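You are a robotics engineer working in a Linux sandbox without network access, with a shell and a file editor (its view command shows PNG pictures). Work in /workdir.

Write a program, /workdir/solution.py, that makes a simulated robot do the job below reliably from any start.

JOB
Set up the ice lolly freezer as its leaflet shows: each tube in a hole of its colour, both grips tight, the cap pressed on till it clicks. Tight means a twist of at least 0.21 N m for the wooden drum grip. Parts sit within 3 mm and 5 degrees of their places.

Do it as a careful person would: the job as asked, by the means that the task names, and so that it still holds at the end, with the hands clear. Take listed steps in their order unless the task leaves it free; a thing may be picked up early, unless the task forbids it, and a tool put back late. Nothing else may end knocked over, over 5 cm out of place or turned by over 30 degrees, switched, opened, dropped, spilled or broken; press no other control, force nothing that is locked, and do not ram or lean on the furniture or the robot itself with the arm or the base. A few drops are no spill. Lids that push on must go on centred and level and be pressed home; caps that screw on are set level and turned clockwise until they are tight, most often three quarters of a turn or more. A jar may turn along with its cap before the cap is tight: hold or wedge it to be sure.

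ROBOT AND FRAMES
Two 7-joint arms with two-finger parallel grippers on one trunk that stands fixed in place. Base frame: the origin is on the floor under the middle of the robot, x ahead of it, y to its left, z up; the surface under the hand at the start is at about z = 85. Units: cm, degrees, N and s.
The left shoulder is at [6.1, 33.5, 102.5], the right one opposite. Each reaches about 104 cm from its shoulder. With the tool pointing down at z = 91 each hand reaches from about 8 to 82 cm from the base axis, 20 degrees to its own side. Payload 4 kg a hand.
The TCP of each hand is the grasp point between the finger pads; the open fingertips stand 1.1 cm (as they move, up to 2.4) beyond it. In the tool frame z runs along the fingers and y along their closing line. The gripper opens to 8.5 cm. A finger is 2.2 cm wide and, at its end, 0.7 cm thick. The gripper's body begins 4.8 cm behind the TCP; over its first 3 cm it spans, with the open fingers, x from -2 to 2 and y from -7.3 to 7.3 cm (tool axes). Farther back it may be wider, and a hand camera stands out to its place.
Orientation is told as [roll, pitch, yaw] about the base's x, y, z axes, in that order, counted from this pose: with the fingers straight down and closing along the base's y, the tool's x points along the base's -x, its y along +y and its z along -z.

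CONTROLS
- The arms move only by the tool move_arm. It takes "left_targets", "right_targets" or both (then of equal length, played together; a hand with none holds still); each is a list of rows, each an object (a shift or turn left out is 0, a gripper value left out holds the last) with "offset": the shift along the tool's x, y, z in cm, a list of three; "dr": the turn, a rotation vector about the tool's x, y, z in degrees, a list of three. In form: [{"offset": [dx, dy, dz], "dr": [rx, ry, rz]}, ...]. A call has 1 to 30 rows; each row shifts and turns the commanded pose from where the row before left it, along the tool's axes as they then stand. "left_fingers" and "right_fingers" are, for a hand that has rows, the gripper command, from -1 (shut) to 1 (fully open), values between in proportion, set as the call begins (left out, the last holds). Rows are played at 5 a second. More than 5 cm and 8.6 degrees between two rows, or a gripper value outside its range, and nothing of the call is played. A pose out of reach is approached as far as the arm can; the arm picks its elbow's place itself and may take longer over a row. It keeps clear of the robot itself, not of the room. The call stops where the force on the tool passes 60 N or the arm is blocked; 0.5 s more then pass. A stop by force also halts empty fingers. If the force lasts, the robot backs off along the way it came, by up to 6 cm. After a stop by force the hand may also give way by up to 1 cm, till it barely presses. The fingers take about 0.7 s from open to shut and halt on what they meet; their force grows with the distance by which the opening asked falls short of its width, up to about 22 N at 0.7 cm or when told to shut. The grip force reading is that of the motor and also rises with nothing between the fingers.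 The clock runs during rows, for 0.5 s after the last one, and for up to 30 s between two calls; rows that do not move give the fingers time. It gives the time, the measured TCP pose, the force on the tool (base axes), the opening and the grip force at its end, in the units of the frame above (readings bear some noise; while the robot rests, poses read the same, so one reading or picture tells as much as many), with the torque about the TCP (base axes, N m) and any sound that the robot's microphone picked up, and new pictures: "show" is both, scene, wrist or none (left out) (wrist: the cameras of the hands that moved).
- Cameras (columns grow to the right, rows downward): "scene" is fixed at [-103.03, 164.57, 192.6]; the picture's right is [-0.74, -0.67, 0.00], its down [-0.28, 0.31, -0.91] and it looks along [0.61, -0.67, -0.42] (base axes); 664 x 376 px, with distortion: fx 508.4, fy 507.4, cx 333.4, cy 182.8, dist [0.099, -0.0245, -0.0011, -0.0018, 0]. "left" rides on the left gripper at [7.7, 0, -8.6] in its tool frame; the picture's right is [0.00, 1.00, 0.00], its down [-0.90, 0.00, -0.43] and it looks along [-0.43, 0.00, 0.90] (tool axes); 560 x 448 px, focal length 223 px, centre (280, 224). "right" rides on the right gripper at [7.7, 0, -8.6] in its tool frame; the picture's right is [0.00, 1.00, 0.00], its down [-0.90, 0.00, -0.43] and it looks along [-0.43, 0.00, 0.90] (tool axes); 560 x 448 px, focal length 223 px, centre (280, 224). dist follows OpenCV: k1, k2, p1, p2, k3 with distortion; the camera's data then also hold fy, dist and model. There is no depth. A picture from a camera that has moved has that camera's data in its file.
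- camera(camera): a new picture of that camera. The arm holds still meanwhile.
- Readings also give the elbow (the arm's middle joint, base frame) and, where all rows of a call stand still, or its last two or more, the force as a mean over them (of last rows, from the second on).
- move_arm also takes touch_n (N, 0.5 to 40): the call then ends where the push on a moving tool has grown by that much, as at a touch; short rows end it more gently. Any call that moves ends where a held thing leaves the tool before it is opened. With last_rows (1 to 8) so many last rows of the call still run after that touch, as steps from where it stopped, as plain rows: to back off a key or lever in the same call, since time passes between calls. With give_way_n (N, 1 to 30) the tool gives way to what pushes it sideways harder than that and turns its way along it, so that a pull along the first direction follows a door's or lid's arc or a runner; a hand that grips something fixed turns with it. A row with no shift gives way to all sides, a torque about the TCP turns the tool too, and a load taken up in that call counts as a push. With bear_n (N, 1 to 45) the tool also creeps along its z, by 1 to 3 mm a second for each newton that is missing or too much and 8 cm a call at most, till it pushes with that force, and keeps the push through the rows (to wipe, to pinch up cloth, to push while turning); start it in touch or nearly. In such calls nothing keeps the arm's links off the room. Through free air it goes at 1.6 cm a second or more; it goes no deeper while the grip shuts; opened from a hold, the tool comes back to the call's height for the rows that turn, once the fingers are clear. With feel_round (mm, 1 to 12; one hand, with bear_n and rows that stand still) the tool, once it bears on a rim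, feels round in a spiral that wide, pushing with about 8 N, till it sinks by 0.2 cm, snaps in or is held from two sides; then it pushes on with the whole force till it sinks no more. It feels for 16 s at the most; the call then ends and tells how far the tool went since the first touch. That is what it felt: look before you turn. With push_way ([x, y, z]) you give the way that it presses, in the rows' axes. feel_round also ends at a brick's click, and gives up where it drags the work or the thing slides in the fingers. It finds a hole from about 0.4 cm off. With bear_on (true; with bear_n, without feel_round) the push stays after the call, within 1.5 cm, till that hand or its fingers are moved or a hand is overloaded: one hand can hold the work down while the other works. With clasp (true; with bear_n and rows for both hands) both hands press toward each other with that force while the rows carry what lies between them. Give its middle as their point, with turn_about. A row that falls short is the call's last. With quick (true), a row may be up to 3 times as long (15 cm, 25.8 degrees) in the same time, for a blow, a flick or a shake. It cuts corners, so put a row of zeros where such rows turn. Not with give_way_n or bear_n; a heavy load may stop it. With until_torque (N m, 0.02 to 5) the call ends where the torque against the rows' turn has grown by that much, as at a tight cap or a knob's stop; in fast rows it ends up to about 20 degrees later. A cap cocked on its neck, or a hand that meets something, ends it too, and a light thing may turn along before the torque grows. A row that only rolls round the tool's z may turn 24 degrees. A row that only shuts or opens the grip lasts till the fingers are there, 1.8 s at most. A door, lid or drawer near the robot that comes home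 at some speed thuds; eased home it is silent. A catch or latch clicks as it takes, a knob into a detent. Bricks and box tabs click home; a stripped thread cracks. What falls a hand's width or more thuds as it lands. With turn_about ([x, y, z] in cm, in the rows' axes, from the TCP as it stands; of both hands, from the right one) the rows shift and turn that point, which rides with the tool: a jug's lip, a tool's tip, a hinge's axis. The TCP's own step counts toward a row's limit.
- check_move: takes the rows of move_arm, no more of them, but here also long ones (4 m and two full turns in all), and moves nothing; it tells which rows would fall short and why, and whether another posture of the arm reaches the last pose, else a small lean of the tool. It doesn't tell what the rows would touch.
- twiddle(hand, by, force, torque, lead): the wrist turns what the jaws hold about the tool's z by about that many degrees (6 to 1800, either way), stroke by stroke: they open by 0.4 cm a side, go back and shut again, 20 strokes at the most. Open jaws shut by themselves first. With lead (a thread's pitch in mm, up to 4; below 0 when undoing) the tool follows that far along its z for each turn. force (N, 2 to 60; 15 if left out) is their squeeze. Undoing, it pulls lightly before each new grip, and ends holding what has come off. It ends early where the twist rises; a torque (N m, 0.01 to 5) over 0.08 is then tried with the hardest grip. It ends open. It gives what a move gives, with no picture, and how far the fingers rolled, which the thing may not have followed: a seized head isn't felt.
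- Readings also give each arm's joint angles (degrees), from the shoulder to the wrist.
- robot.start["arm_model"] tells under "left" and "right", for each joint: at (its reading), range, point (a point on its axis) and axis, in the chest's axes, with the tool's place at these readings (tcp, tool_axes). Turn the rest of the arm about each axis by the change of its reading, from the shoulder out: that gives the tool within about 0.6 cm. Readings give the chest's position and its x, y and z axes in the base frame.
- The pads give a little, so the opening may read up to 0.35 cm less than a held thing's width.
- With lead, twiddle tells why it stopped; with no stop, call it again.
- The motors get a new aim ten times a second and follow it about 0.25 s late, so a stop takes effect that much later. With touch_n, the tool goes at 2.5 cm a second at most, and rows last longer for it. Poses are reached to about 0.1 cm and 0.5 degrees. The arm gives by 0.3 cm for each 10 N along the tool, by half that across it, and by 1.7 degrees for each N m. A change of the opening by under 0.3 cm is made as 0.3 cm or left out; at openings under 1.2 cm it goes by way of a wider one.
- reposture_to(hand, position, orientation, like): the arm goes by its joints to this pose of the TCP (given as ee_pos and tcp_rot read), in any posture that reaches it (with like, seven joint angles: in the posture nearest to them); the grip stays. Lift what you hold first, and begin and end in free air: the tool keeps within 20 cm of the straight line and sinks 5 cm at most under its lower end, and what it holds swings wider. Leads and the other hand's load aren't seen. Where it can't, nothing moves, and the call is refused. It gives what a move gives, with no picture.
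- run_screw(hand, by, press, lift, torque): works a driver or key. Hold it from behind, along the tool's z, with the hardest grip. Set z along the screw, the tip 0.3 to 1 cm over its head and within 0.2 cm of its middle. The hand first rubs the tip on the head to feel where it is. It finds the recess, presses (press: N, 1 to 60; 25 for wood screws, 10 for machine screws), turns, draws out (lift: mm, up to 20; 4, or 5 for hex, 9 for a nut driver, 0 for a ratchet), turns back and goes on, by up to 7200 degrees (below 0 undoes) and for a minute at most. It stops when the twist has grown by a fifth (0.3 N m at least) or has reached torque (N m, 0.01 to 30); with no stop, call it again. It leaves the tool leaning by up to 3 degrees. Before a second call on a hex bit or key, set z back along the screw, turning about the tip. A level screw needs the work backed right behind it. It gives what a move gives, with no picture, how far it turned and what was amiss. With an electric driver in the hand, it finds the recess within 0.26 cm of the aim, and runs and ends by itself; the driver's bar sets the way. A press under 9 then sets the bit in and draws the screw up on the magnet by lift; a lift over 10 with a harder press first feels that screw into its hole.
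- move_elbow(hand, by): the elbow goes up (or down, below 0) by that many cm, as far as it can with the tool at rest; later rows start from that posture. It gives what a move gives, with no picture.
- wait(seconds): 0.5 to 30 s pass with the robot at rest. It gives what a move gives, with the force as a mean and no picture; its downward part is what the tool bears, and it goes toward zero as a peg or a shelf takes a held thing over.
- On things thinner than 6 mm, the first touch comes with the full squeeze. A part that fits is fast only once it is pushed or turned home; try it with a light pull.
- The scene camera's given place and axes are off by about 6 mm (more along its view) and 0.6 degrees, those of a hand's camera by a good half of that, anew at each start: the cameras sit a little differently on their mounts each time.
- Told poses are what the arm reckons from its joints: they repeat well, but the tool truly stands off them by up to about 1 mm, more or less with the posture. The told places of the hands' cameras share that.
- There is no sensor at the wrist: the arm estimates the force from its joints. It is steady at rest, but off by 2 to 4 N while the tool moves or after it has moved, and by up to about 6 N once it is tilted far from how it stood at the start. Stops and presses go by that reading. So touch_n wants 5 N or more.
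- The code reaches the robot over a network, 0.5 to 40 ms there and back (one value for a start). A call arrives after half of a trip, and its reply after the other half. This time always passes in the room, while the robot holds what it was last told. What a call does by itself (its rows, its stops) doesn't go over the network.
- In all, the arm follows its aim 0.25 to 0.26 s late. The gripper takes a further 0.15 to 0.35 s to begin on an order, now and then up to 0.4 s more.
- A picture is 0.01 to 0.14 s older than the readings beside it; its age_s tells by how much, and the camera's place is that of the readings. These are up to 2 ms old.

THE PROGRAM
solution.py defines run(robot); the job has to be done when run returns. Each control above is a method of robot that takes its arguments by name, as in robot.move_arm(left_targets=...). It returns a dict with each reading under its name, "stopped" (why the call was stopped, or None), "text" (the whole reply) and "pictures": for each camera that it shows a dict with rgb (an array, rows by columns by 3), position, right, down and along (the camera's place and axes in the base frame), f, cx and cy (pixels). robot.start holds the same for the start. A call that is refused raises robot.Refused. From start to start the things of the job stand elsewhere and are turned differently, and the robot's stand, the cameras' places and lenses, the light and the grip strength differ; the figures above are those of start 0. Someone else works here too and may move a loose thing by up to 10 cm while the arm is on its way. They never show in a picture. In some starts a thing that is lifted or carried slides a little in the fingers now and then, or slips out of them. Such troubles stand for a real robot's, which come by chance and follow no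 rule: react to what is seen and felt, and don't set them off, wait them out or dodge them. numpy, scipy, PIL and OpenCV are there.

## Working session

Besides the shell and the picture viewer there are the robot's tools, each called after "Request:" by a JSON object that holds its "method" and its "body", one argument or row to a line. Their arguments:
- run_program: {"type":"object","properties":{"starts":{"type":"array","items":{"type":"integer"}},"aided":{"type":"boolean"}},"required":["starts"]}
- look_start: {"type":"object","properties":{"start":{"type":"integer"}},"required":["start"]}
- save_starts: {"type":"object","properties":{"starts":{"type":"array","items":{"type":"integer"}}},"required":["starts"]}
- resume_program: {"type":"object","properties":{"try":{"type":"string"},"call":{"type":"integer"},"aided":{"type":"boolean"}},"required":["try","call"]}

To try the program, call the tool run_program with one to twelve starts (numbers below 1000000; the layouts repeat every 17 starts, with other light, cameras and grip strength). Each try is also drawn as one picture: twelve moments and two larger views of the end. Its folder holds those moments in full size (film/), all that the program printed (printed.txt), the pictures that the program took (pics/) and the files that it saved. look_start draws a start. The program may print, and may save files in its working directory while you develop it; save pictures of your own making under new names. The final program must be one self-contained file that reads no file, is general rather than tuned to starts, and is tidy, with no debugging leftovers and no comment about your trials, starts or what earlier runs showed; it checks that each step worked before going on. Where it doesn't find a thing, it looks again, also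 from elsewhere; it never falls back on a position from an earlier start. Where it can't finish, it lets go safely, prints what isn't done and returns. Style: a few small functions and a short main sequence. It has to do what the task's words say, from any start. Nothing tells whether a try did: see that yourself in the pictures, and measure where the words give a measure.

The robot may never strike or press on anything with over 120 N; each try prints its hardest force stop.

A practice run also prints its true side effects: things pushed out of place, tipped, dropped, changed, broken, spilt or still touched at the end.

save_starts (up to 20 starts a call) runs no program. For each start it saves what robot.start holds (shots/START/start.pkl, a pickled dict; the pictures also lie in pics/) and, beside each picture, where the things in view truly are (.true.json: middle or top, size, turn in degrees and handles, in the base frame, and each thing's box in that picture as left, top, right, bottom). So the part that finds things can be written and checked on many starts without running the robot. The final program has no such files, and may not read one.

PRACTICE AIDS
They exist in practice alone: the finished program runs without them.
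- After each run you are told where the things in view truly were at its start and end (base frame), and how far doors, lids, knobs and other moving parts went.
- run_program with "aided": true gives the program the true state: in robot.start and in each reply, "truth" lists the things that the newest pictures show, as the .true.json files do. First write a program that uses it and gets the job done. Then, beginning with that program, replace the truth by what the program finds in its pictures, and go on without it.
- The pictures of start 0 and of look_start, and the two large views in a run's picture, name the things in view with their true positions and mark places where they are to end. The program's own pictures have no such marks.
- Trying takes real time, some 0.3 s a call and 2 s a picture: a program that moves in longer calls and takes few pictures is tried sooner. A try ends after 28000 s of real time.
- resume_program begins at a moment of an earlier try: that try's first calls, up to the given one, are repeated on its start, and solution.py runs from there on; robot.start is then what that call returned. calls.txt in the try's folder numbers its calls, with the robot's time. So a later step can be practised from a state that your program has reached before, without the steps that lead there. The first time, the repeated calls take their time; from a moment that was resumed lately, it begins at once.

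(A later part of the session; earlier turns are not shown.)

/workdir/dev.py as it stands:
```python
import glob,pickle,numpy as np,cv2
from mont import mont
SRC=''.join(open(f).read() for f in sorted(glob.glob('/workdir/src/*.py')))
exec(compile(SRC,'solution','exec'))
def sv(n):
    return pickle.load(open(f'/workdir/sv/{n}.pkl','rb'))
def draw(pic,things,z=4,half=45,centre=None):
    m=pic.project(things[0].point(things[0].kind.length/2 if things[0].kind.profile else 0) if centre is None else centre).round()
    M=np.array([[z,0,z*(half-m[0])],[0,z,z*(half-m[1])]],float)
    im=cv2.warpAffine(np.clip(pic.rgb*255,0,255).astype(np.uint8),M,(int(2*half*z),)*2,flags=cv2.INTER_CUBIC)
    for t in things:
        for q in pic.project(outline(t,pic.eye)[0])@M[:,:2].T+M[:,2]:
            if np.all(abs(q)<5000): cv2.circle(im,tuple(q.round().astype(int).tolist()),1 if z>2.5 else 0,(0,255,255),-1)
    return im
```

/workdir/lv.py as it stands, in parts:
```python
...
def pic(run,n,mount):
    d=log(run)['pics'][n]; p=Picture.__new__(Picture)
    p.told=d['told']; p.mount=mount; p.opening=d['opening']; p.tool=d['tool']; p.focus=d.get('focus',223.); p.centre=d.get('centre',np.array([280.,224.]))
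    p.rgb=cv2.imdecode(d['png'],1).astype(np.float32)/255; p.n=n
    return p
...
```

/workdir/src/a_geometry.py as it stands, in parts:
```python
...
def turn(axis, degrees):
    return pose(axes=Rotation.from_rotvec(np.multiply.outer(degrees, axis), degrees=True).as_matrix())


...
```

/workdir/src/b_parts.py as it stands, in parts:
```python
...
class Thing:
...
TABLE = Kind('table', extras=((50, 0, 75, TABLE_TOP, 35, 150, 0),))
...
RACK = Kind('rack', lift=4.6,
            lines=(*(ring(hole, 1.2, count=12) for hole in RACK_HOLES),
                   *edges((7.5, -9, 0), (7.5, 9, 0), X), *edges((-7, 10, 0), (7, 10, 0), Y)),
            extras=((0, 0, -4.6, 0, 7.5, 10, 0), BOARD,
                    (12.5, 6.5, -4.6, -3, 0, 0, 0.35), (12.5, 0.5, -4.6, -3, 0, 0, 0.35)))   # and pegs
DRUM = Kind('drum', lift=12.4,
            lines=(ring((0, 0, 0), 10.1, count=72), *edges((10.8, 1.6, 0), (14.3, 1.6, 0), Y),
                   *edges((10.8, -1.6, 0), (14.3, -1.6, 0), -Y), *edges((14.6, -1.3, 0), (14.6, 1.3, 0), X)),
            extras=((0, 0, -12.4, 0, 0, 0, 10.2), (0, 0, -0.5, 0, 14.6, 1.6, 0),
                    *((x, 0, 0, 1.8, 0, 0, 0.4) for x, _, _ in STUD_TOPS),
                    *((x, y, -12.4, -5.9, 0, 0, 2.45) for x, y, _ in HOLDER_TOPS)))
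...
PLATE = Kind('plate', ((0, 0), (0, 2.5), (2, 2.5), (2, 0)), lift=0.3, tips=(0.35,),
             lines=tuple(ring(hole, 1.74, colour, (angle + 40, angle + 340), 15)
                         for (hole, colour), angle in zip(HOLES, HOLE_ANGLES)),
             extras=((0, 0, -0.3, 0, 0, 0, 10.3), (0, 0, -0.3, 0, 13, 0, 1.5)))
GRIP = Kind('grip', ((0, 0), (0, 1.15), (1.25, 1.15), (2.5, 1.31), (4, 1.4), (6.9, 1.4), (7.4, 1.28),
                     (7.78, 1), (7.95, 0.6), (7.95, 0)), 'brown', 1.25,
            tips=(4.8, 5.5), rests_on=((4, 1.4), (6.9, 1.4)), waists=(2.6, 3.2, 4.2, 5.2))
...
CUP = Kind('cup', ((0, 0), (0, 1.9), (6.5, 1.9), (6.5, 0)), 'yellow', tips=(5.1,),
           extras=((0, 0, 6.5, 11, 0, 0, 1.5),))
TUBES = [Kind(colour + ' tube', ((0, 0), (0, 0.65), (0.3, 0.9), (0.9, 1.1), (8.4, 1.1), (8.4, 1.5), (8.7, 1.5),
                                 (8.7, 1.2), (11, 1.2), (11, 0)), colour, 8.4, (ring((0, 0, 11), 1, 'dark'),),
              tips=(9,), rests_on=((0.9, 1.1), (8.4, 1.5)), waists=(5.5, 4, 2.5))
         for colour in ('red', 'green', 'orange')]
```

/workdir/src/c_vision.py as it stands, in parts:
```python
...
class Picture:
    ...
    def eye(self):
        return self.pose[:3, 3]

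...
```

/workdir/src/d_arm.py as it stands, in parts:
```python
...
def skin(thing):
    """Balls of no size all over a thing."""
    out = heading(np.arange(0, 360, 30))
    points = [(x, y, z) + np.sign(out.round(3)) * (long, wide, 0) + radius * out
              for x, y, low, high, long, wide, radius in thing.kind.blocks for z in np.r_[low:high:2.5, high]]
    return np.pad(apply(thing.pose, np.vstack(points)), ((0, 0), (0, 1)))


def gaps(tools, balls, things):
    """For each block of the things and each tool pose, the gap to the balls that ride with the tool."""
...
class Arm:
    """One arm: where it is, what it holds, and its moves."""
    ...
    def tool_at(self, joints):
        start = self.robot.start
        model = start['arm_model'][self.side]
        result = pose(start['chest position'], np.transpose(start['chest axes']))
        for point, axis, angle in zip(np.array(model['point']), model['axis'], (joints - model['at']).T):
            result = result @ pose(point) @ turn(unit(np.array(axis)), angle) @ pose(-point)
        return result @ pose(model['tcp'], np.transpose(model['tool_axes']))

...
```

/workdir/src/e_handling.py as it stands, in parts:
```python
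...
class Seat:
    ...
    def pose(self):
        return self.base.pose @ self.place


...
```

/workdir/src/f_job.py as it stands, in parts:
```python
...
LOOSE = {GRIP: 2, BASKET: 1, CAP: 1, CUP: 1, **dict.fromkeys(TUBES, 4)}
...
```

```bash
cd /workdir; cat fake.py; cat lv.py; ls runs | tail -12
```

```text
"""dry run of the planning: no pictures, no physics"""
import glob,pickle,sys,time,numpy as np,cv2,traceback
cv2.setNumThreads(1)
np.set_printoptions(precision=1,suppress=True,linewidth=200)
exec(compile(''.join(open(f).read() for f in sorted(glob.glob('/workdir/src/*.py'))),'solution','exec'))
V='-v' in sys.argv
class Robot:
    class Refused(Exception): pass
    def __init__(s,n):
        s.start=pickle.load(open(f'shots/{n}/start.pkl','rb')); s.r=dict(s.start); s.r['stopped']=None; s.r['text']='snap'; s.n=0; s.travel=0
    def P(s,side):
        return pose(s.r[side+'_ee_pos'],Rotation.from_euler('xyz',s.r[side+'_tcp_rot'],degrees=True).as_matrix()@DOWN)
    def set(s,side,T):
        s.r[side+'_ee_pos']=T[:3,3].copy(); s.r[side+'_tcp_rot']=Rotation.from_matrix(T[:3,:3]@DOWN).as_euler('xyz',degrees=True)
        q=ARMS[side].posture(T); s.travel+=abs(q-s.r[side+'_joint angles']).max(); s.r[side+'_joint angles']=q
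        e=np.linalg.norm((ARMS[side].tool_at(q)-T)[:3,3]); s.n+=1
        if e>1.5: print('   FK off',side,round(e,1),T[:3,3],q)
    def move_arm(s,**k):
        side='left' if 'left_targets' in k else 'right'; T=s.P(side)
        for r in k[side+'_targets']: T=T@nudge(np.r_[r.get('offset',(0,0,0)),np.radians(r.get('dr',(0,0,0)))])
        s.set(side,T)
        if side+'_fingers' in k:
            w=(k[side+'_fingers']+1)*4.25; s.r[side+'_gripper_width']=w if w>0.1 else s.r[side+'_gripper_width']-SLACK
        return dict(s.r)
    def reposture_to(s,hand,position,orientation,like):
        s.set(hand,pose(position,Rotation.from_euler('xyz',orientation,degrees=True).as_matrix()@DOWN))
        if 0: print('      hop',hand,np.array(position),np.array(like).round())
        return dict(s.r)
    def twiddle(s,**k): return dict(s.r,stopped='torque')
ARMS={}
_init=Arm.__init__
def init(s,robot,side,things): _init(s,robot,side,things); ARMS[side]=s
Arm.__init__=init
Arm.picture=lambda s: s.side
def fit(t,*a,**k): return replace(t,score=0.6)
def support(*a): return 0.6
def check_hold(*a): pass
KINDS={k.name:k for k in [*LOOSE,DRUM,PLATE,RACK]}
def find(kinds,pics,area,*a):
    F=[Thing(KINDS[k],p.copy(),s) for k,p,s in FOUND[pics[0]=='left'] if KINDS[k] in kinds]
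    if N==3 and BASKET in kinds and pics[0]=='left': F.append(Thing(BASKET,frame(np.array([33.26,66.23,87.22])-3.85*unit(np.array([.49,.87,.11])),[.49,.87,.11],-UP),.5))
    F=[t for i,t in enumerate(F) if not any(overlap(t,o) for o in F[:i])]
    return [t for t in F if (t.middle[:2]>area[0]).all() and (t.middle[:2]<area[1]).all() and not any(t.pose[:2,3].round(3).tolist()==g for g in GONE)]
def _hold(h): return f"{np.degrees(np.arctan2(h[0,2],-h[2,2])):.0f}"
_take=take
def take(arm,thing,grasp,spin,spread):
    GONE.append(thing.pose[:2,3].round(3).tolist())
    c=best_turn(arm,thing,grasp,HOVER,[o for o in arm.obstacles() if o is not thing])[0]
    if V or thing.lying or arm.other.held or c>0.5 or abs(grasp.hold[2,2])<0.9: OUT.append(f"{arm.side[0]}:{thing.kind.name[:3]}{'~' if thing.lying else ''}{_hold(grasp.hold)}/{c:.1f}")
    else: OUT.append(arm.side[0])
    return _take(arm,thing,grasp,spin,spread)
_insert=insert
def insert(arm,seat):
    c=seat_turn(arm,seat,Grasp(arm.held.pose,arm.opening))[0]; OUT[-1]+=(f'>{c:.1f}' if c>1.2 else '')+'(RACK)'*(seat.base.kind is RACK)
    return _insert(arm,seat)
_route=Arm.route
def route(self,goal):
    try: return _route(self,goal)
    except Trouble:
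        balls = np.vstack([hand_balls(self.opening)] + ([skin(self.held)] if self.held else []))
        ends, obstacles = np.array([self.pose, goal]), self.obstacles()
        names=[t.kind.name for t in obstacles for b in t.kind.blocks]
        print('route',self.side,self.pose[:3,3],self.joints.round(),goal[:3,3],self.posture(goal).round(),gaps(ends, balls, obstacles).min(0))
        inward = unit((self.shoulder - ends[:, :3, 3]) * (1, 1, 0))
        for rise, pull in ((0, 0), (4, 0), (8, 0), (8, 7), (14, 7), (14, 14)):
            first, last = pose(rise * UP + pull * inward) @ ends
            stops=np.array([first,last,goal]); chain = np.vstack([self.joints, self.posture(stops)])
            path = self.tool_at(np.linspace(chain[:-1], chain[1:], 40).reshape(-1, 7)); g=gaps(path,balls,obstacles)
            i,j=np.unravel_index(g.argmin(),g.shape)
            print('  ',rise,pull,self.strain(stops),g.min().round(2),names[i],divmod(j,3),path[:,2,3].min().round(1))
        raise
Arm.route=route
_plan=plan
def plan(arms,things,seat):
    c=_plan(arms,things,seat)
    if not c and V:
        for arm,thing in product(arms,things):
            ob=[o for o in arm.obstacles() if o is not thing]; names=[t.kind.name for t in ob for b in t.kind.blocks]; R=[]
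            for grasp in grasps(seat.kind,thing.lying):
                tools = thing.pose @ turn(UP, np.arange(0, 360, 180 if thing.lying else 15)) @ inverse(grasp.hold)
                path = pose(np.multiply.outer((0, 0.12, 0.25, 0.45, 0.7, 1), HOVER * way_off(thing, tools))) @ tools
                g=gaps(path,hand_balls(grasp.width+SLACK),ob).min(1); st=arm.strain(path).max(0); k=(g.min(0)-100*np.isinf(st)).argmax()
                R.append((g[:,k].min()-100*np.isinf(st[k]),f"{arm.side} {thing.middle} {thing.pose[:3,2]} {_hold(grasp.hold)} strain {st[k]:.1f} {arm.posture(tools[k]).round()} gap {g[:,k].min():.2f} {names[g[:,k].argmin()]}"))
            for r in sorted(R)[::-1][:2]: print(r[1])
    return c
def persist(bench,step,*a): return step(bench,*a)
for N in [int(a) for a in sys.argv[1:] if a[0]!='-']:
    FOUND=pickle.load(open(f'sv/f{N}.pkl','rb')); GONE=[]; OUT=[]; t0=time.process_time(); r=Robot(N)
    try: run(r)
    except Exception as e: OUT.append('FAIL '+repr(e)+' '+' '.join(f.name for f in traceback.extract_tb(e.__traceback__)[1:])); 
    print(N,' '.join(OUT),f'cpu {time.process_time()-t0:.0f} calls {r.n} travel {r.travel:.0f}',flush=True)
"""view fits of a run's log: python lv.py RUN fitno[:picidx] ..."""
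from dev import *
import sys
KINDS={k.name:k for k in [*LOOSE,DRUM,PLATE,RACK,STUD,HOLDER]}
_L={}
def log(run):
    if run not in _L: _L[run]=pickle.load(open(f'/workdir/runs/{run}/log.pkl','rb'))
    return _L[run]
def pic(run,n,mount):
    d=log(run)['pics'][n]; p=Picture.__new__(Picture)
    p.told=d['told']; p.mount=mount; p.opening=d['opening']; p.tool=d['tool']; p.focus=d.get('focus',223.); p.centre=d.get('centre',np.array([280.,224.]))
    p.rgb=cv2.imdecode(d['png'],1).astype(np.float32)/255; p.n=n
    return p
def getfit(run,k):
    f=log(run)['fits'][k]; m=f['mount'].copy()
    return Thing(KINDS[f['kind']],f['start'].copy(),0,f['sunk']),Thing(KINDS[f['kind']],f['end'].copy(),f['score'],f['sunk']),[pic(run,n,m) for n in f['pics']],f['spread']
if __name__=='__main__':
    ims=[];labs=[];z,half,cols=2,80,4
    for a in sys.argv[1:]:
        if '_start' in a: run=a; continue
        if '=' in a: exec(a); continue
        k,*i=map(int,a.split(':')); s,e,P,_=getfit(run,k)
        for p in ([P[j] for j in i] or P): ims.append(draw(p,[e],z=z,half=half)); labs.append(f'{run[-3:]} #{k} p{p.n} {e.score:.2f}')
    mont(ims,'/workdir/v/a.png',cols=cols,labels=labs)
014_start29
014_start30
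014_start31
014_start32
014_start33
015_start0
015_start1
015_start4
016_start0
016_start1
016_start4
016_start9
```

```bash
cd /workdir; grep -v '^ *$' runs/016_start0/printed.txt | grep -n "cup" | head -5; grep -v '^ *$' runs/016_start0/printed.txt | awk '/======== cup/{f=1} f' | head -40 | cut -c1-220; cat shots/0/pics/*scene.true.json | python -c "
import json,sys
for t in json.load(sys.stdin): print({k:v for k,v in t.items() if k!='box'})" | cut -c1-250
```

```text
105:        cup [ 49.25 -19.    89.05] ax[0. 0. 1.] s0.46
133:        cup [ 49.25 -19.    89.05] ax[0. 0. 1.] s0.46
694:[1329] install ======== cup
695:[1329] plan -> right cup [ 49.25 -19.    89.05] ax[0. 0. 1.] s0.46 lean 0.0 foot [-0.   0.   7.4] spin -30 (0.2s)
700:[1343]   fit#153 cup [ 49.2  -18.99  89.01] ax[0. 0. 1.] s0.36 moved [-0.05  0.01 -0.04] [0.  0.  1.9] pics [132]
[1329] install ======== cup
[1329] plan -> right cup [ 49.25 -19.    89.05] ax[0. 0. 1.] s0.46 lean 0.0 foot [-0.   0.   7.4] spin -30 (0.2s)
[1333]     l repost 0  [ 41.73  38.75 114.96] F [ 0.6 -2.1 -1.7] w 3.53 q [ -3   6   7  81  -1  93 -12]
[1336]     l repost 0  [ 35.01  56.02 120.01] F [ 1.8 -0.3 -1.3] w 3.53 q [-38   8   1  69   0 102  39]
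[1337]     r move_a 1 {'right_fingers': 0.15294117647058836} [ 35.   -55.98 120.  ] F [0.6 1.4 1.9] w 4.88 q [-36   9   3  69   0 103  39]
[1342]     r repost 0  [ 49.25 -18.98 105.63] F [0.3 0.5 1.6] w 4.88 q [ 16  20  -2  80   1  80 125]
[1343]   fit#153 cup [ 49.2  -18.99  89.01] ax[0. 0. 1.] s0.36 moved [-0.05  0.01 -0.04] [0.  0.  1.9] pics [132]
[1345]     r move_a 5  [ 49.23 -18.95  97.06] F [-1.   0.8  3.1] w 4.88 q [ 16  24  -3  90   1  66 126]
[1345]   fit#154 cup [ 49.22 -18.98  89.02] ax[0. 0. 1.] s0.41 moved [0.02 0.   0.01] [0.  0.  5.3] pics [132, 133]
[1348]     r move_a 8 {'touch_n': 8} [ 49.19 -18.93  93.09] F [-1.4 -0.6  1.4] w 4.88 q [ 15  26  -5  95   2  59 130]
[1349]     r move_a 1 {'right_fingers': -1.0} [ 49.21 -18.96  93.18] F [-1.4 -0.3  0.8] w 3.76 q [ 15  26  -5  94   2  60 131]
[1351]     r move_a 7  [ 49.23 -18.99 105.77] F [ 0.1  0.4 -0.6] w 3.76 q [ 15  20  -4  79   1  81 132]
[1359]     r repost 0  [ 26.51   9.73 110.83] F [ 1.  -0.3  2.3] w 3.7 q [ 64  22  -1  68   0  90 -19]
[1361]     r repost 0  [ 26.71   9.08 102.89] F [-1.2  0.1  0.8] w 3.7 q [ 63  22  -1  81   0  76 -19]
[1362] check_hold lean 0.2 foot [-0.04  0.    7.41]
[1362]   fit#155 cup [26.59  9.02 98.81] ax[-0.01 -0.01  1.  ] s0.17 moved [-0.08 -0.09  0.06] [ 0.4 -0.3 -0.2] pics [134]
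[1362]   fit#156 cup [26.15  8.58 98.66] ax[0.11 0.11 0.99] s0.25 moved [-0.07 -0.07 -0.14] [ 0.   0.  -0.1] pics [134]
[1362]   fit#157 cup [26.16  8.59 98.57] ax[0.1  0.1  0.99] s0.21 moved [-0.06 -0.06  0.07] [ 0.4 -0.4 -0.2] pics [134]
[1362] check_hold -> lean 9.2 foot [-1.3  -0.    7.44] (0.0s)
[1362]   fit#158 plate [35.52 18.   99.67] ax[-0. -0.  1.] s0.00 moved [0. 0. 0.] [0. 0. 0.] pics [134]
Trouble: the plate is not where it was
[1363]     r repost 0  [ 23.44   3.32 106.95] F [ 0.9 -0.2 -0.6] w 3.7 q [ 62  13  -2  88   0  79 -19]
[1366]     r repost 0  [ 44.15 -24.   113.46] F [0.2 1.7 0.9] w 3.7 q [13 10  0 79  0 91 10]
[1369]     r repost 0  [ 35.   -56.04 120.01] F [-0.5 -0.5  1.2] w 3.7 q [-37   9   2  69   0 103  39]
[1371]     l repost 0  [ 41.09  33.71 115.11] F [-0.2 -0.2  1.6] w 3.53 q [-4  5 -3 82  0 93 68]
[1373]     l repost 0  [ 32.09  14.6  109.9 ] F [ 0.8 -0.2 -1.4] w 3.53 q [ 25   1 -11  95   0  83 100]
[1374]   fit#159 plate [35.52 18.05 99.67] ax[-0. -0.  1.] s0.50 moved [-0.    0.05  0.  ] [-0.  -0.   0.1] pics [135]
[1374]   fit#160 holder [26.64  9.15 92.46] ax[-0. -0.  1.] s0.59 moved [-0.07 -0.06  0.  ] [0. 0. 0.] pics [135]
[1374] sight -> 0.59 [ 8.9  -8.91 -6.2 ] (0.3s)
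[1383]     l repost 0  [ 38.91  21.4  109.89] F [ 0.2 -1.1  0.2] w 3.53 q [ 21   5   2  92   0  84 -64]
[1384]   fit#161 plate [35.58 18.04 99.68] ax[-0. -0.  1.] s0.54 moved [0.06 0.03 0.01] [-0.   0.  -0.1] pics [136]
[1384]   fit#162 holder [44.45 26.89 92.49] ax[-0. -0.  1.] s0.04 moved [0.02 0.   0.  ] [0. 0. 0.] pics [136]
[1384] sight -> 0.04 [-8.84  8.84 -6.2 ] (0.1s)
[1384] install ======== cup
[1390]     l repost 0  [ 35.    56.03 120.01] F [ 0.1 -0.8 -1.3] w 3.53 q [-35   8   5  69  -1 103  39]
[1393]     r repost 0  [ 47.47 -23.5  115.48] F [ 0.3 -2.7  1.2] w 3.7 q [14 12  0 73  2 90  8]
[1396]     r repost 0  [ 26.5    9.78 111.05] F [-0.4 -1.9  1. ] w 3.7 q [ 65  16  -2  77   4  78 -22]
[1397]     r repost 0  [ 26.74   9.14 102.94] F [0.2 0.6 3.6] w 3.7 q [ 64  17  -2  90   4  64 -23]
[1398] check_hold lean 9.2 foot [-1.3  -0.    7.44]
[1398]   fit#163 cup [26.72  9.16 98.46] ax[0.01 0.01 1.  ] s0.22 moved [ 0.05  0.04 -0.22] [-0.6  0.6 -0.2] pics [137]Traceback (most recent call last):
  File "<string>", line 3, in <module>
    for t in json.load(sys.stdin): print({k:v for k,v in t.items() if k!='box'})
                                                         ^^^^^^^
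AttributeError: 'str' object has no attribute 'items'
```

```bash
cd /workdir; export OMP_NUM_THREADS=1; python - <<'E'
import json
d=json.load(open('shots/0/pics/000_scene.true.json')) if 0 else None
import glob
f=glob.glob('shots/0/pics/*scene.true.json')[0]
d=json.load(open(f)); print(type(d), list(d)[:5])
L=d if isinstance(d,list) else [v for v in d.values() if isinstance(v,list)][0]
for t in L:
    print({k:v for k,v in t.items() if k!='box'}) if isinstance(t,dict) and ('cup' in str(t) or 'stick' in str(t) or 'drum' in str(t)) else None
E
python - <<'E'
from lv import *
m=np.eye(4)
ims=[]
for n in (132,133,134):
    p=pic('016_start0',n,m); im=(p.rgb*255).clip(0,255).astype(np.uint8)
    ims.append(cv2.resize(im[140:448,150:410],None,fx=1.7,fy=1.7,interpolation=cv2.INTER_CUBIC))
cv2.imwrite('v/a.png',np.hstack(ims)[...,::-1])
E
```

```text
<class 'dict'> ['time_s', 'things']
{'name': 'ice lolly drum', 'centre': [34.9, 18.0, 92.9], 'size': [29.2, 21.4, 14.2], 'yaw': -90.0, 'tilt': 0, 'foot_top_z': [85.8, 100.0]}
{'name': 'yellow stick cup', 'centre': [49.2, -18.9, 91.3], 'size': [3.8, 3.8, 11.0], 'yaw': 37.0, 'tilt': 0, 'foot_top_z': [85.8, 96.8]}
```

View /workdir/v/a.png

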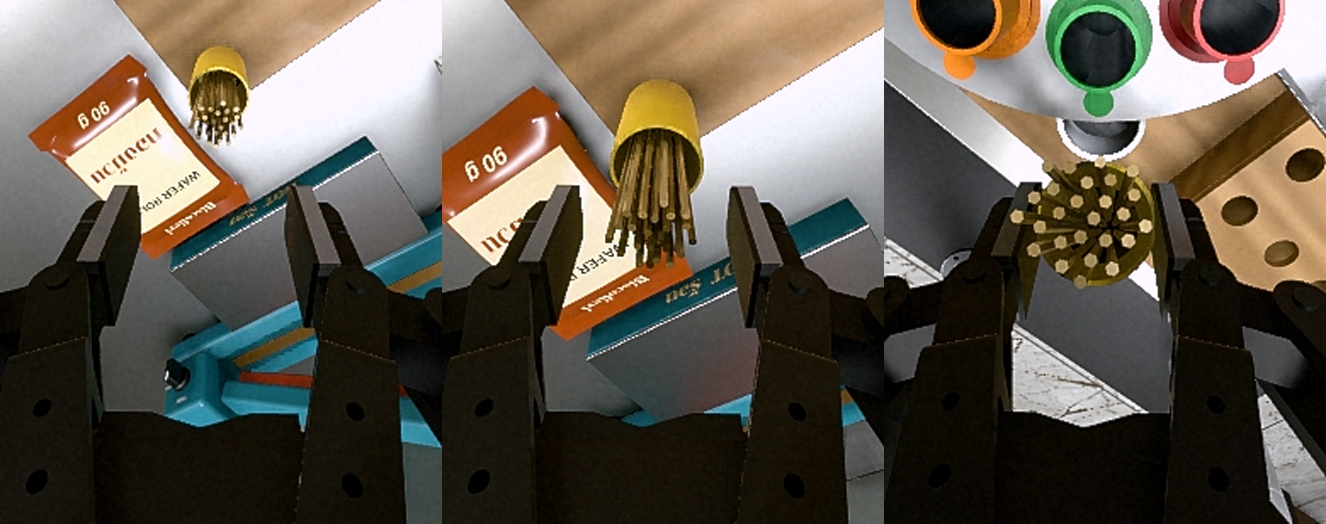

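```bash
cd /workdir; export OMP_NUM_THREADS=1; python - <<'E'
from lv import *
import pickle
st=pickle.load(open('runs/016_start0/steps.pkl','rb'))[-1]
K={k.name:k for k in [*LOOSE, DRUM, PLATE, RACK, TABLE]}
things=[Thing(K[k],p,s,u) for k,p,s,u in st['things'] if k!='cup']
class R: start=pickle.load(open('shots/0/start.pkl','rb'))
a=Arm(R,'right',things)
q=np.array([[15,20,-4,79,1,81,132],[64,22,-1,68,0,90,-19],[63,22,-1,81,0,76,-19]],float)
held=Thing(CUP,pose((0,0,7.4))@turn(Y,180))
names=[t.kind.name for t in things for b in t.kind.blocks]
path=a.tool_at(np.linspace(q[0],q[1],21))
g=gaps(path,skin(held),things)
for i in range(21): print(path[i,:3,3].round(1),path[i,:3,0].round(2),g[:,i].min().round(1),names[g[:,i].argmin()])
print([t.middle for t in things if t.kind is GRIP])
E
grep -n "reposture" runs/016_start0/calls.txt | tail -22 | head -4 | cut -c1-300
```

```text
[ 49.1 -18.9 106.2] [-0.87  0.49  0.  ] 13.0 rack
[ 48.6 -17.1 106.4] [-0.83  0.56  0.01] 13.2 rack
[ 48.  -15.3 106.6] [-0.77  0.64  0.01] 13.4 rack
[ 47.4 -13.6 106.9] [-0.71  0.71  0.01] 13.4 rack
[ 46.6 -11.8 107.1] [-0.64  0.77  0.01] 13.0 rack
[ 45.8 -10.2 107.3] [-0.57  0.82  0.01] 12.7 rack
[ 44.9  -8.5 107.5] [-0.49  0.87  0.01] 12.3 rack
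[ 44.   -6.9 107.7] [-0.41  0.91  0.01] 10.6 drum
[ 43.   -5.3 108. ] [-0.32  0.95  0.01] 8.9 drum
[ 41.9  -3.7 108.2] [-0.24  0.97  0.01] 7.1 drum
[ 40.7  -2.2 108.4] [-0.15  0.99  0.01] 5.5 drum
[ 39.5  -0.8 108.6] [-0.05  1.    0.01] 3.7 grip
[ 38.2   0.6 108.8] [0.04 1.   0.  ] 1.8 grip
[ 36.9   2.  109. ] [0.13 0.99 0.  ] 0.0 grip
[ 35.5   3.3 109.3] [0.22 0.98 0.  ] 0.0 grip
[ 34.    4.5 109.5] [0.31 0.95 0.  ] 0.0 grip
[ 32.5   5.7 109.7] [0.39 0.92 0.  ] 0.0 grip
[ 30.9   6.8 109.9] [0.47 0.88 0.  ] 1.7 grip
[ 29.3   7.9 110.1] [ 0.55  0.83 -0.  ] 2.4 green tube
[ 27.6   8.9 110.3] [ 0.63  0.78 -0.  ] 2.4 green tube
[ 25.9   9.8 110.6] [ 0.7   0.72 -0.  ] 3.1 green tube
[array([ 35.45617081,  30.98879425, 103.15591892]), array([ 35.52837389,   5.00327165, 103.13646124])]
650:650 1395.9 s reposture_to
651:651 1397.3 s reposture_to
660:660 1420.0 s reposture_to
661:661 1423.1 s reposture_to
```

```bash
cd /workdir; export OMP_NUM_THREADS=1; grep -v '^ *$' runs/016_start4/printed.txt | awk '/STEP 13|STEP 14|STEP 15|STEP 16/{print NR": "$0}'; grep -v '^ *$' runs/016_start4/printed.txt | grep -n "Trouble" | head -3; N=$(grep -v '^ *$' runs/016_start4/printed.txt | grep -n "does not go in" | head -1 | cut -d: -f1); grep -v '^ *$' runs/016_start4/printed.txt | sed -n "$((N-42)),$((N-8))p" | cut -c1-190
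```

```text
462: [970] STEP 13 g done in 36
492: [1009] STEP 14 g done in 39
521: [1044] STEP 15 g done in 36
551: [1082] STEP 16 g done in 38
601:Trouble: the green tube does not go in
618:Trouble: the green tube does not go in
636:Trouble: the green tube does not go in
[1097]     r move_a 5  [ 30.63 -26.46  91.57] F [ 0.  -1.6  1.8] w 3.28 q [ 13   4  -5 131   3  45 111]
[1098]   fit#115 green tube [ 30.79 -26.62  86.31] ax[ 0.64 -0.76  0.05] s0.62 moved [-0.    0.04 -0.  ] [-0.4 -0.4 -0.1] pics [105, 106]
[1100]     r move_a 9 {'touch_n': 8} [ 30.66 -26.59  87.67] F [-0.4 -0.2  1.3] w 3.28 q [ 18   9   2 135   3  35 111]
[1101]     r move_a 1 {'right_fingers': -1.0} [ 30.66 -26.59  87.69] F [-0.3 -0.7  1.3] w 2.12 q [ 19   9   2 135   4  35 110]
[1103]     r move_a 7  [ 30.36 -26.17 100.24] F [-0.6 -0.4  0.1] w 2.12 q [ 19  -5   0 120   3  64 110]
[1103] REFUSED it found no way there; nothing moved {'position': array([ 38. ,  -1. , 118.9]), 'orientation': array([ -0.1, -45. ,  90.2]), 'like': array([ 18.3,   3.3,   0. ,  93.4, -44.8, 
[1103]     r repost 0  [ 30.36 -26.17 100.24] F [-0.6 -0.4  0.1] w 2.12 q [ 19  -5   0 120   3  64 110]
[1107]     r move_a 15  [ 32.24 -19.32 103.03] F [-1.  -0.5 -0.2] w 2.12 q [ 17  -3  -2 113  -9  66  58]
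[1110]     r move_a 15  [ 34.26 -12.58 107.13] F [-1.6 -1.3 -0.8] w 2.12 q [ 16  -1  -2 107 -21  68   6]
[1114]     r move_a 14  [ 36.25  -6.11 112.48] F [-1.3 -0.6 -0.9] w 2.12 q [ 16   2  -2 100 -33  71 -46]
[1117]     r move_a 14  [ 37.93  -1.   119.06] F [-1.8 -0.4 -0.4] w 2.12 q [ 16   3  -1  93 -45  74 -98]
[1118] check_hold lean -90.1 foot [5.45 0.   1.38]
[1118]   fit#116 green tube [ 37.94   0.3  117.93] ax[0.   0.67 0.74] s0.56 moved [-0.    0.27 -0.17] [ 3.  0. -0.] pics [107]
[1118]   fit#117 green tube [ 37.94   0.3  117.93] ax[0.   0.67 0.74] s0.56 moved [-0.    0.27 -0.17] [ 3.  0. -0.] pics [107]
[1118]   fit#118 green tube [ 37.94   0.29 117.89] ax[0.   0.66 0.75] s0.52 moved [-0.    0.2   0.01] [-0.2  0.  -0. ] pics [107]
[1118] check_hold -> lean -87.1 foot [5.38 0.   1.98] (0.1s)
[1118] plan -> left green tube [ 37.94   0.3  117.93] ax[0.   0.67 0.74] s0.00 lean 0.0 foot [-0.   0.  11.4] spin -45 (0.1s)
[1119]     l move_a 1 {'left_fingers': -0.17647058823529416} [ 35.02  56.03 120.03] F [-2.   0.3  0.9] w 3.52 q [-34   9   5  69  -1 103  40]
[1124]     l repost 0  [ 37.97  12.6  131.66] F [-3.8  0.  -1.7] w 3.52 q [ -7   3  -7  68 -43 104 122]
[1124]   fit#119 green tube [ 38.12   0.17 117.99] ax[-0.02  0.67  0.74] s0.56 moved [ 0.18 -0.13  0.06] [-0.2 -1.   0.9] pics [108]
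[1126]     l move_a 5  [ 37.87   6.74 125.33] F [-3.1 -2.2 -1.2] w 3.52 q [ -1   1 -11  82 -41  88 123]
[1127]   fit#120 green tube [ 38.17   0.02 117.9 ] ax[-0.03  0.69  0.73] s0.56 moved [ 0.05 -0.15 -0.09] [-1.4 -0.4  0.3] pics [108, 109]
[1129]     l move_a 9 {'touch_n': 8} [ 37.99   4.1  122.23] F [-1.8  1.3 -1. ] w 3.52 q [  1   1 -13  88 -42  79 124]
[1130]     l move_a 1 {'left_fingers': -1.0} [ 37.98   4.12 122.22] F [-3.   1.9 -1. ] w 2.36 q [  1   1 -13  88 -42  79 124]
[1131]     r move_a 1 {'right_fingers': -0.24235294117647055} [ 38.01  -1.   119.05] F [-1.7  0.   0.3] w 3.28 q [ 16   3  -1  93 -45  74 -97]
[1133]     r move_a 5  [ 38.1   -7.4  125.41] F [-0.5 -0.3  0.5] w 3.28 q [ 10   1   4  84 -45  89 -98]
[1140]     r repost 0  [ 34.98 -56.03 120.09] F [-0.1 -0.1  0.5] w 3.28 q [-37   8   2  69   0 103  39]
[1148]     l repost 0  [ 30.34  12.79 113.1 ] F [-3.3 -0.9  0.4] w 2.36 q [ 25   1 -14  90   0  89 -24]
[1149] check_hold lean -0.1 foot [ 0.02  0.   11.46]
[1149]   fit#121 green tube [ 30.46  12.7  107.53] ax[-0.01  0.    1.  ] s0.17 moved [ 0.14 -0.05  0.39] [-0.1 -0.5 -0. ] pics [110]
[1149]   fit#122 green tube [ 31.32  12.46 106.75] ax[-0.13  0.04  0.99] s0.17 moved [ 0.1  -0.04  0.14] [ 0.3  1.2 -0.7] pics [110]
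[1149]   fit#123 green tube [ 29.64  12.92 107.55] ax[ 0.15 -0.04  0.99] s0.18 moved [ 0.21 -0.08  0.33] [-0.  -0.1 -0.2] pics [110]
[1149] check_hold -> lean -0.1 foot [ 0.02  0.   11.46] (0.1s)
[1149]   fit#124 plate [35.53 17.89 99.62] ax[-0.  0.  1.] s0.55 moved [-0.01 -0.02 -0.01] [ 0.  -0.  -0.2] pics [110]
[1150]     l move_a 3  [ 30.36  12.75 110.56] F [-2.7  2.3 -0.8] w 2.36 q [ 25   1 -14  95   0  84 -24]
```

```bash
cd /workdir; export OMP_NUM_THREADS=1; python - <<'E'
from lv import *
import pickle
st=pickle.load(open('runs/016_start4/steps.pkl','rb'))[-1]
K={k.name:k for k in [*LOOSE, DRUM, PLATE, RACK, TABLE]}
things=[Thing(K[k],p,s,u) for k,p,s,u in st['things']]
class R: start=pickle.load(open('shots/4/start.pkl','rb'))
a=Arm(R,'left',things)
q=np.array([[1,1,-13,88,-42,79,124],[25,1,-14,90,0,89,-24]],float)
held=Thing(TUBES[1],pose((0,0,11.46))@turn(Y,180))
names=[t.kind.name for t in things for b in t.kind.blocks]
path=a.tool_at(np.linspace(q[0],q[1],21))
g=gaps(path,skin(held),things)
for i in range(0,21): print(path[i,:3,3].round(1),(path[i]@held.pose)[:3,3].round(1),path[i,:3,0].round(2),g[:,i].min().round(1),names[g[:,i].argmin()])
print([t.middle for t in things if t.kind is GRIP])
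E
ls runs/016_start4/film; grep -E " 11(3[3-9]|4[0-9])\.[0-9] s" runs/016_start4/calls.txt
```

```text
[ 38.1   4.  122.7] [ 38.6  -3.9 114.4] [-0.71 -0.53  0.47] 10.0 grip
[ 37.4   4.1 121.9] [ 37.7  -3.5 113.3] [-0.63 -0.59  0.51] 8.7 grip
[ 36.7   4.3 121.1] [ 36.8  -2.9 112.2] [-0.54 -0.65  0.53] 7.5 grip
[ 36.1   4.6 120.3] [ 36.   -2.3 111.2] [-0.45 -0.71  0.54] 6.3 grip
[ 35.4   4.9 119.6] [ 35.2  -1.7 110.2] [-0.35 -0.76  0.54] 5.2 grip
[ 34.9   5.2 118.9] [ 34.5  -1.  109.2] [-0.25 -0.81  0.53] 4.2 grip
[ 34.3   5.6 118.2] [ 33.8  -0.3 108.3] [-0.15 -0.85  0.51] 3.3 grip
[ 33.8   6.  117.5] [ 33.2   0.5 107.5] [-0.04 -0.88  0.48] 2.5 grip
[ 33.3   6.4 117. ] [ 32.6   1.4 106.7] [ 0.06 -0.9   0.44] 1.9 grip
[ 32.9   6.9 116.4] [ 32.1   2.2 105.9] [ 0.16 -0.91  0.39] 1.6 grip
[ 32.5   7.4 115.9] [ 31.7   3.1 105.3] [ 0.26 -0.9   0.34] 1.5 grip
[ 32.1   7.9 115.4] [ 31.3   4.1 104.6] [ 0.36 -0.89  0.29] 1.7 grip
[ 31.8   8.4 115. ] [ 31.    5.  104.1] [ 0.46 -0.86  0.23] 1.9 grip
[ 31.5   8.9 114.6] [ 30.7   6.  103.5] [ 0.54 -0.82  0.18] 2.4 grip
[ 31.3   9.5 114.2] [ 30.6   6.9 103.1] [ 0.63 -0.77  0.14] 2.8 grip
[ 31.1  10.  113.9] [ 30.4   7.9 102.7] [ 0.71 -0.7   0.09] 2.5 red tube
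[ 30.9  10.6 113.7] [ 30.4   8.9 102.3] [ 0.77 -0.63  0.06] 2.0 red tube
[ 30.8  11.2 113.4] [ 30.3   9.9 102.1] [ 0.84 -0.55  0.03] 1.5 red tube
[ 30.7  11.7 113.3] [ 30.4  10.9 101.9] [ 0.89 -0.46  0.01] 1.3 red tube
[ 30.7  12.3 113.1] [ 30.5  11.8 101.7] [ 0.93 -0.36 -0.  ] 1.3 red tube
[ 30.7  12.8 113.1] [ 30.7  12.8 101.6] [ 0.97 -0.26 -0.  ] 1.5 red tube
[array([ 58.26567902, -27.26422373,  86.45519904]), array([ 35.59975317,  31.00111484, 103.07066575]), array([ 35.47696599,   4.97112129, 103.12930514])]
00_0s.png
01_30s.png
02_69s.png
03_106s.png
04_153s.png
05_200s.png
06_271s.png
07_356s.png
08_546s.png
09_848s.png
10_1051s.png
11_1228s.png
525 1140.3 s reposture_to
526 1148.5 s reposture_to
527 1149.2 s move_arm
528 1149.2 s camera
```

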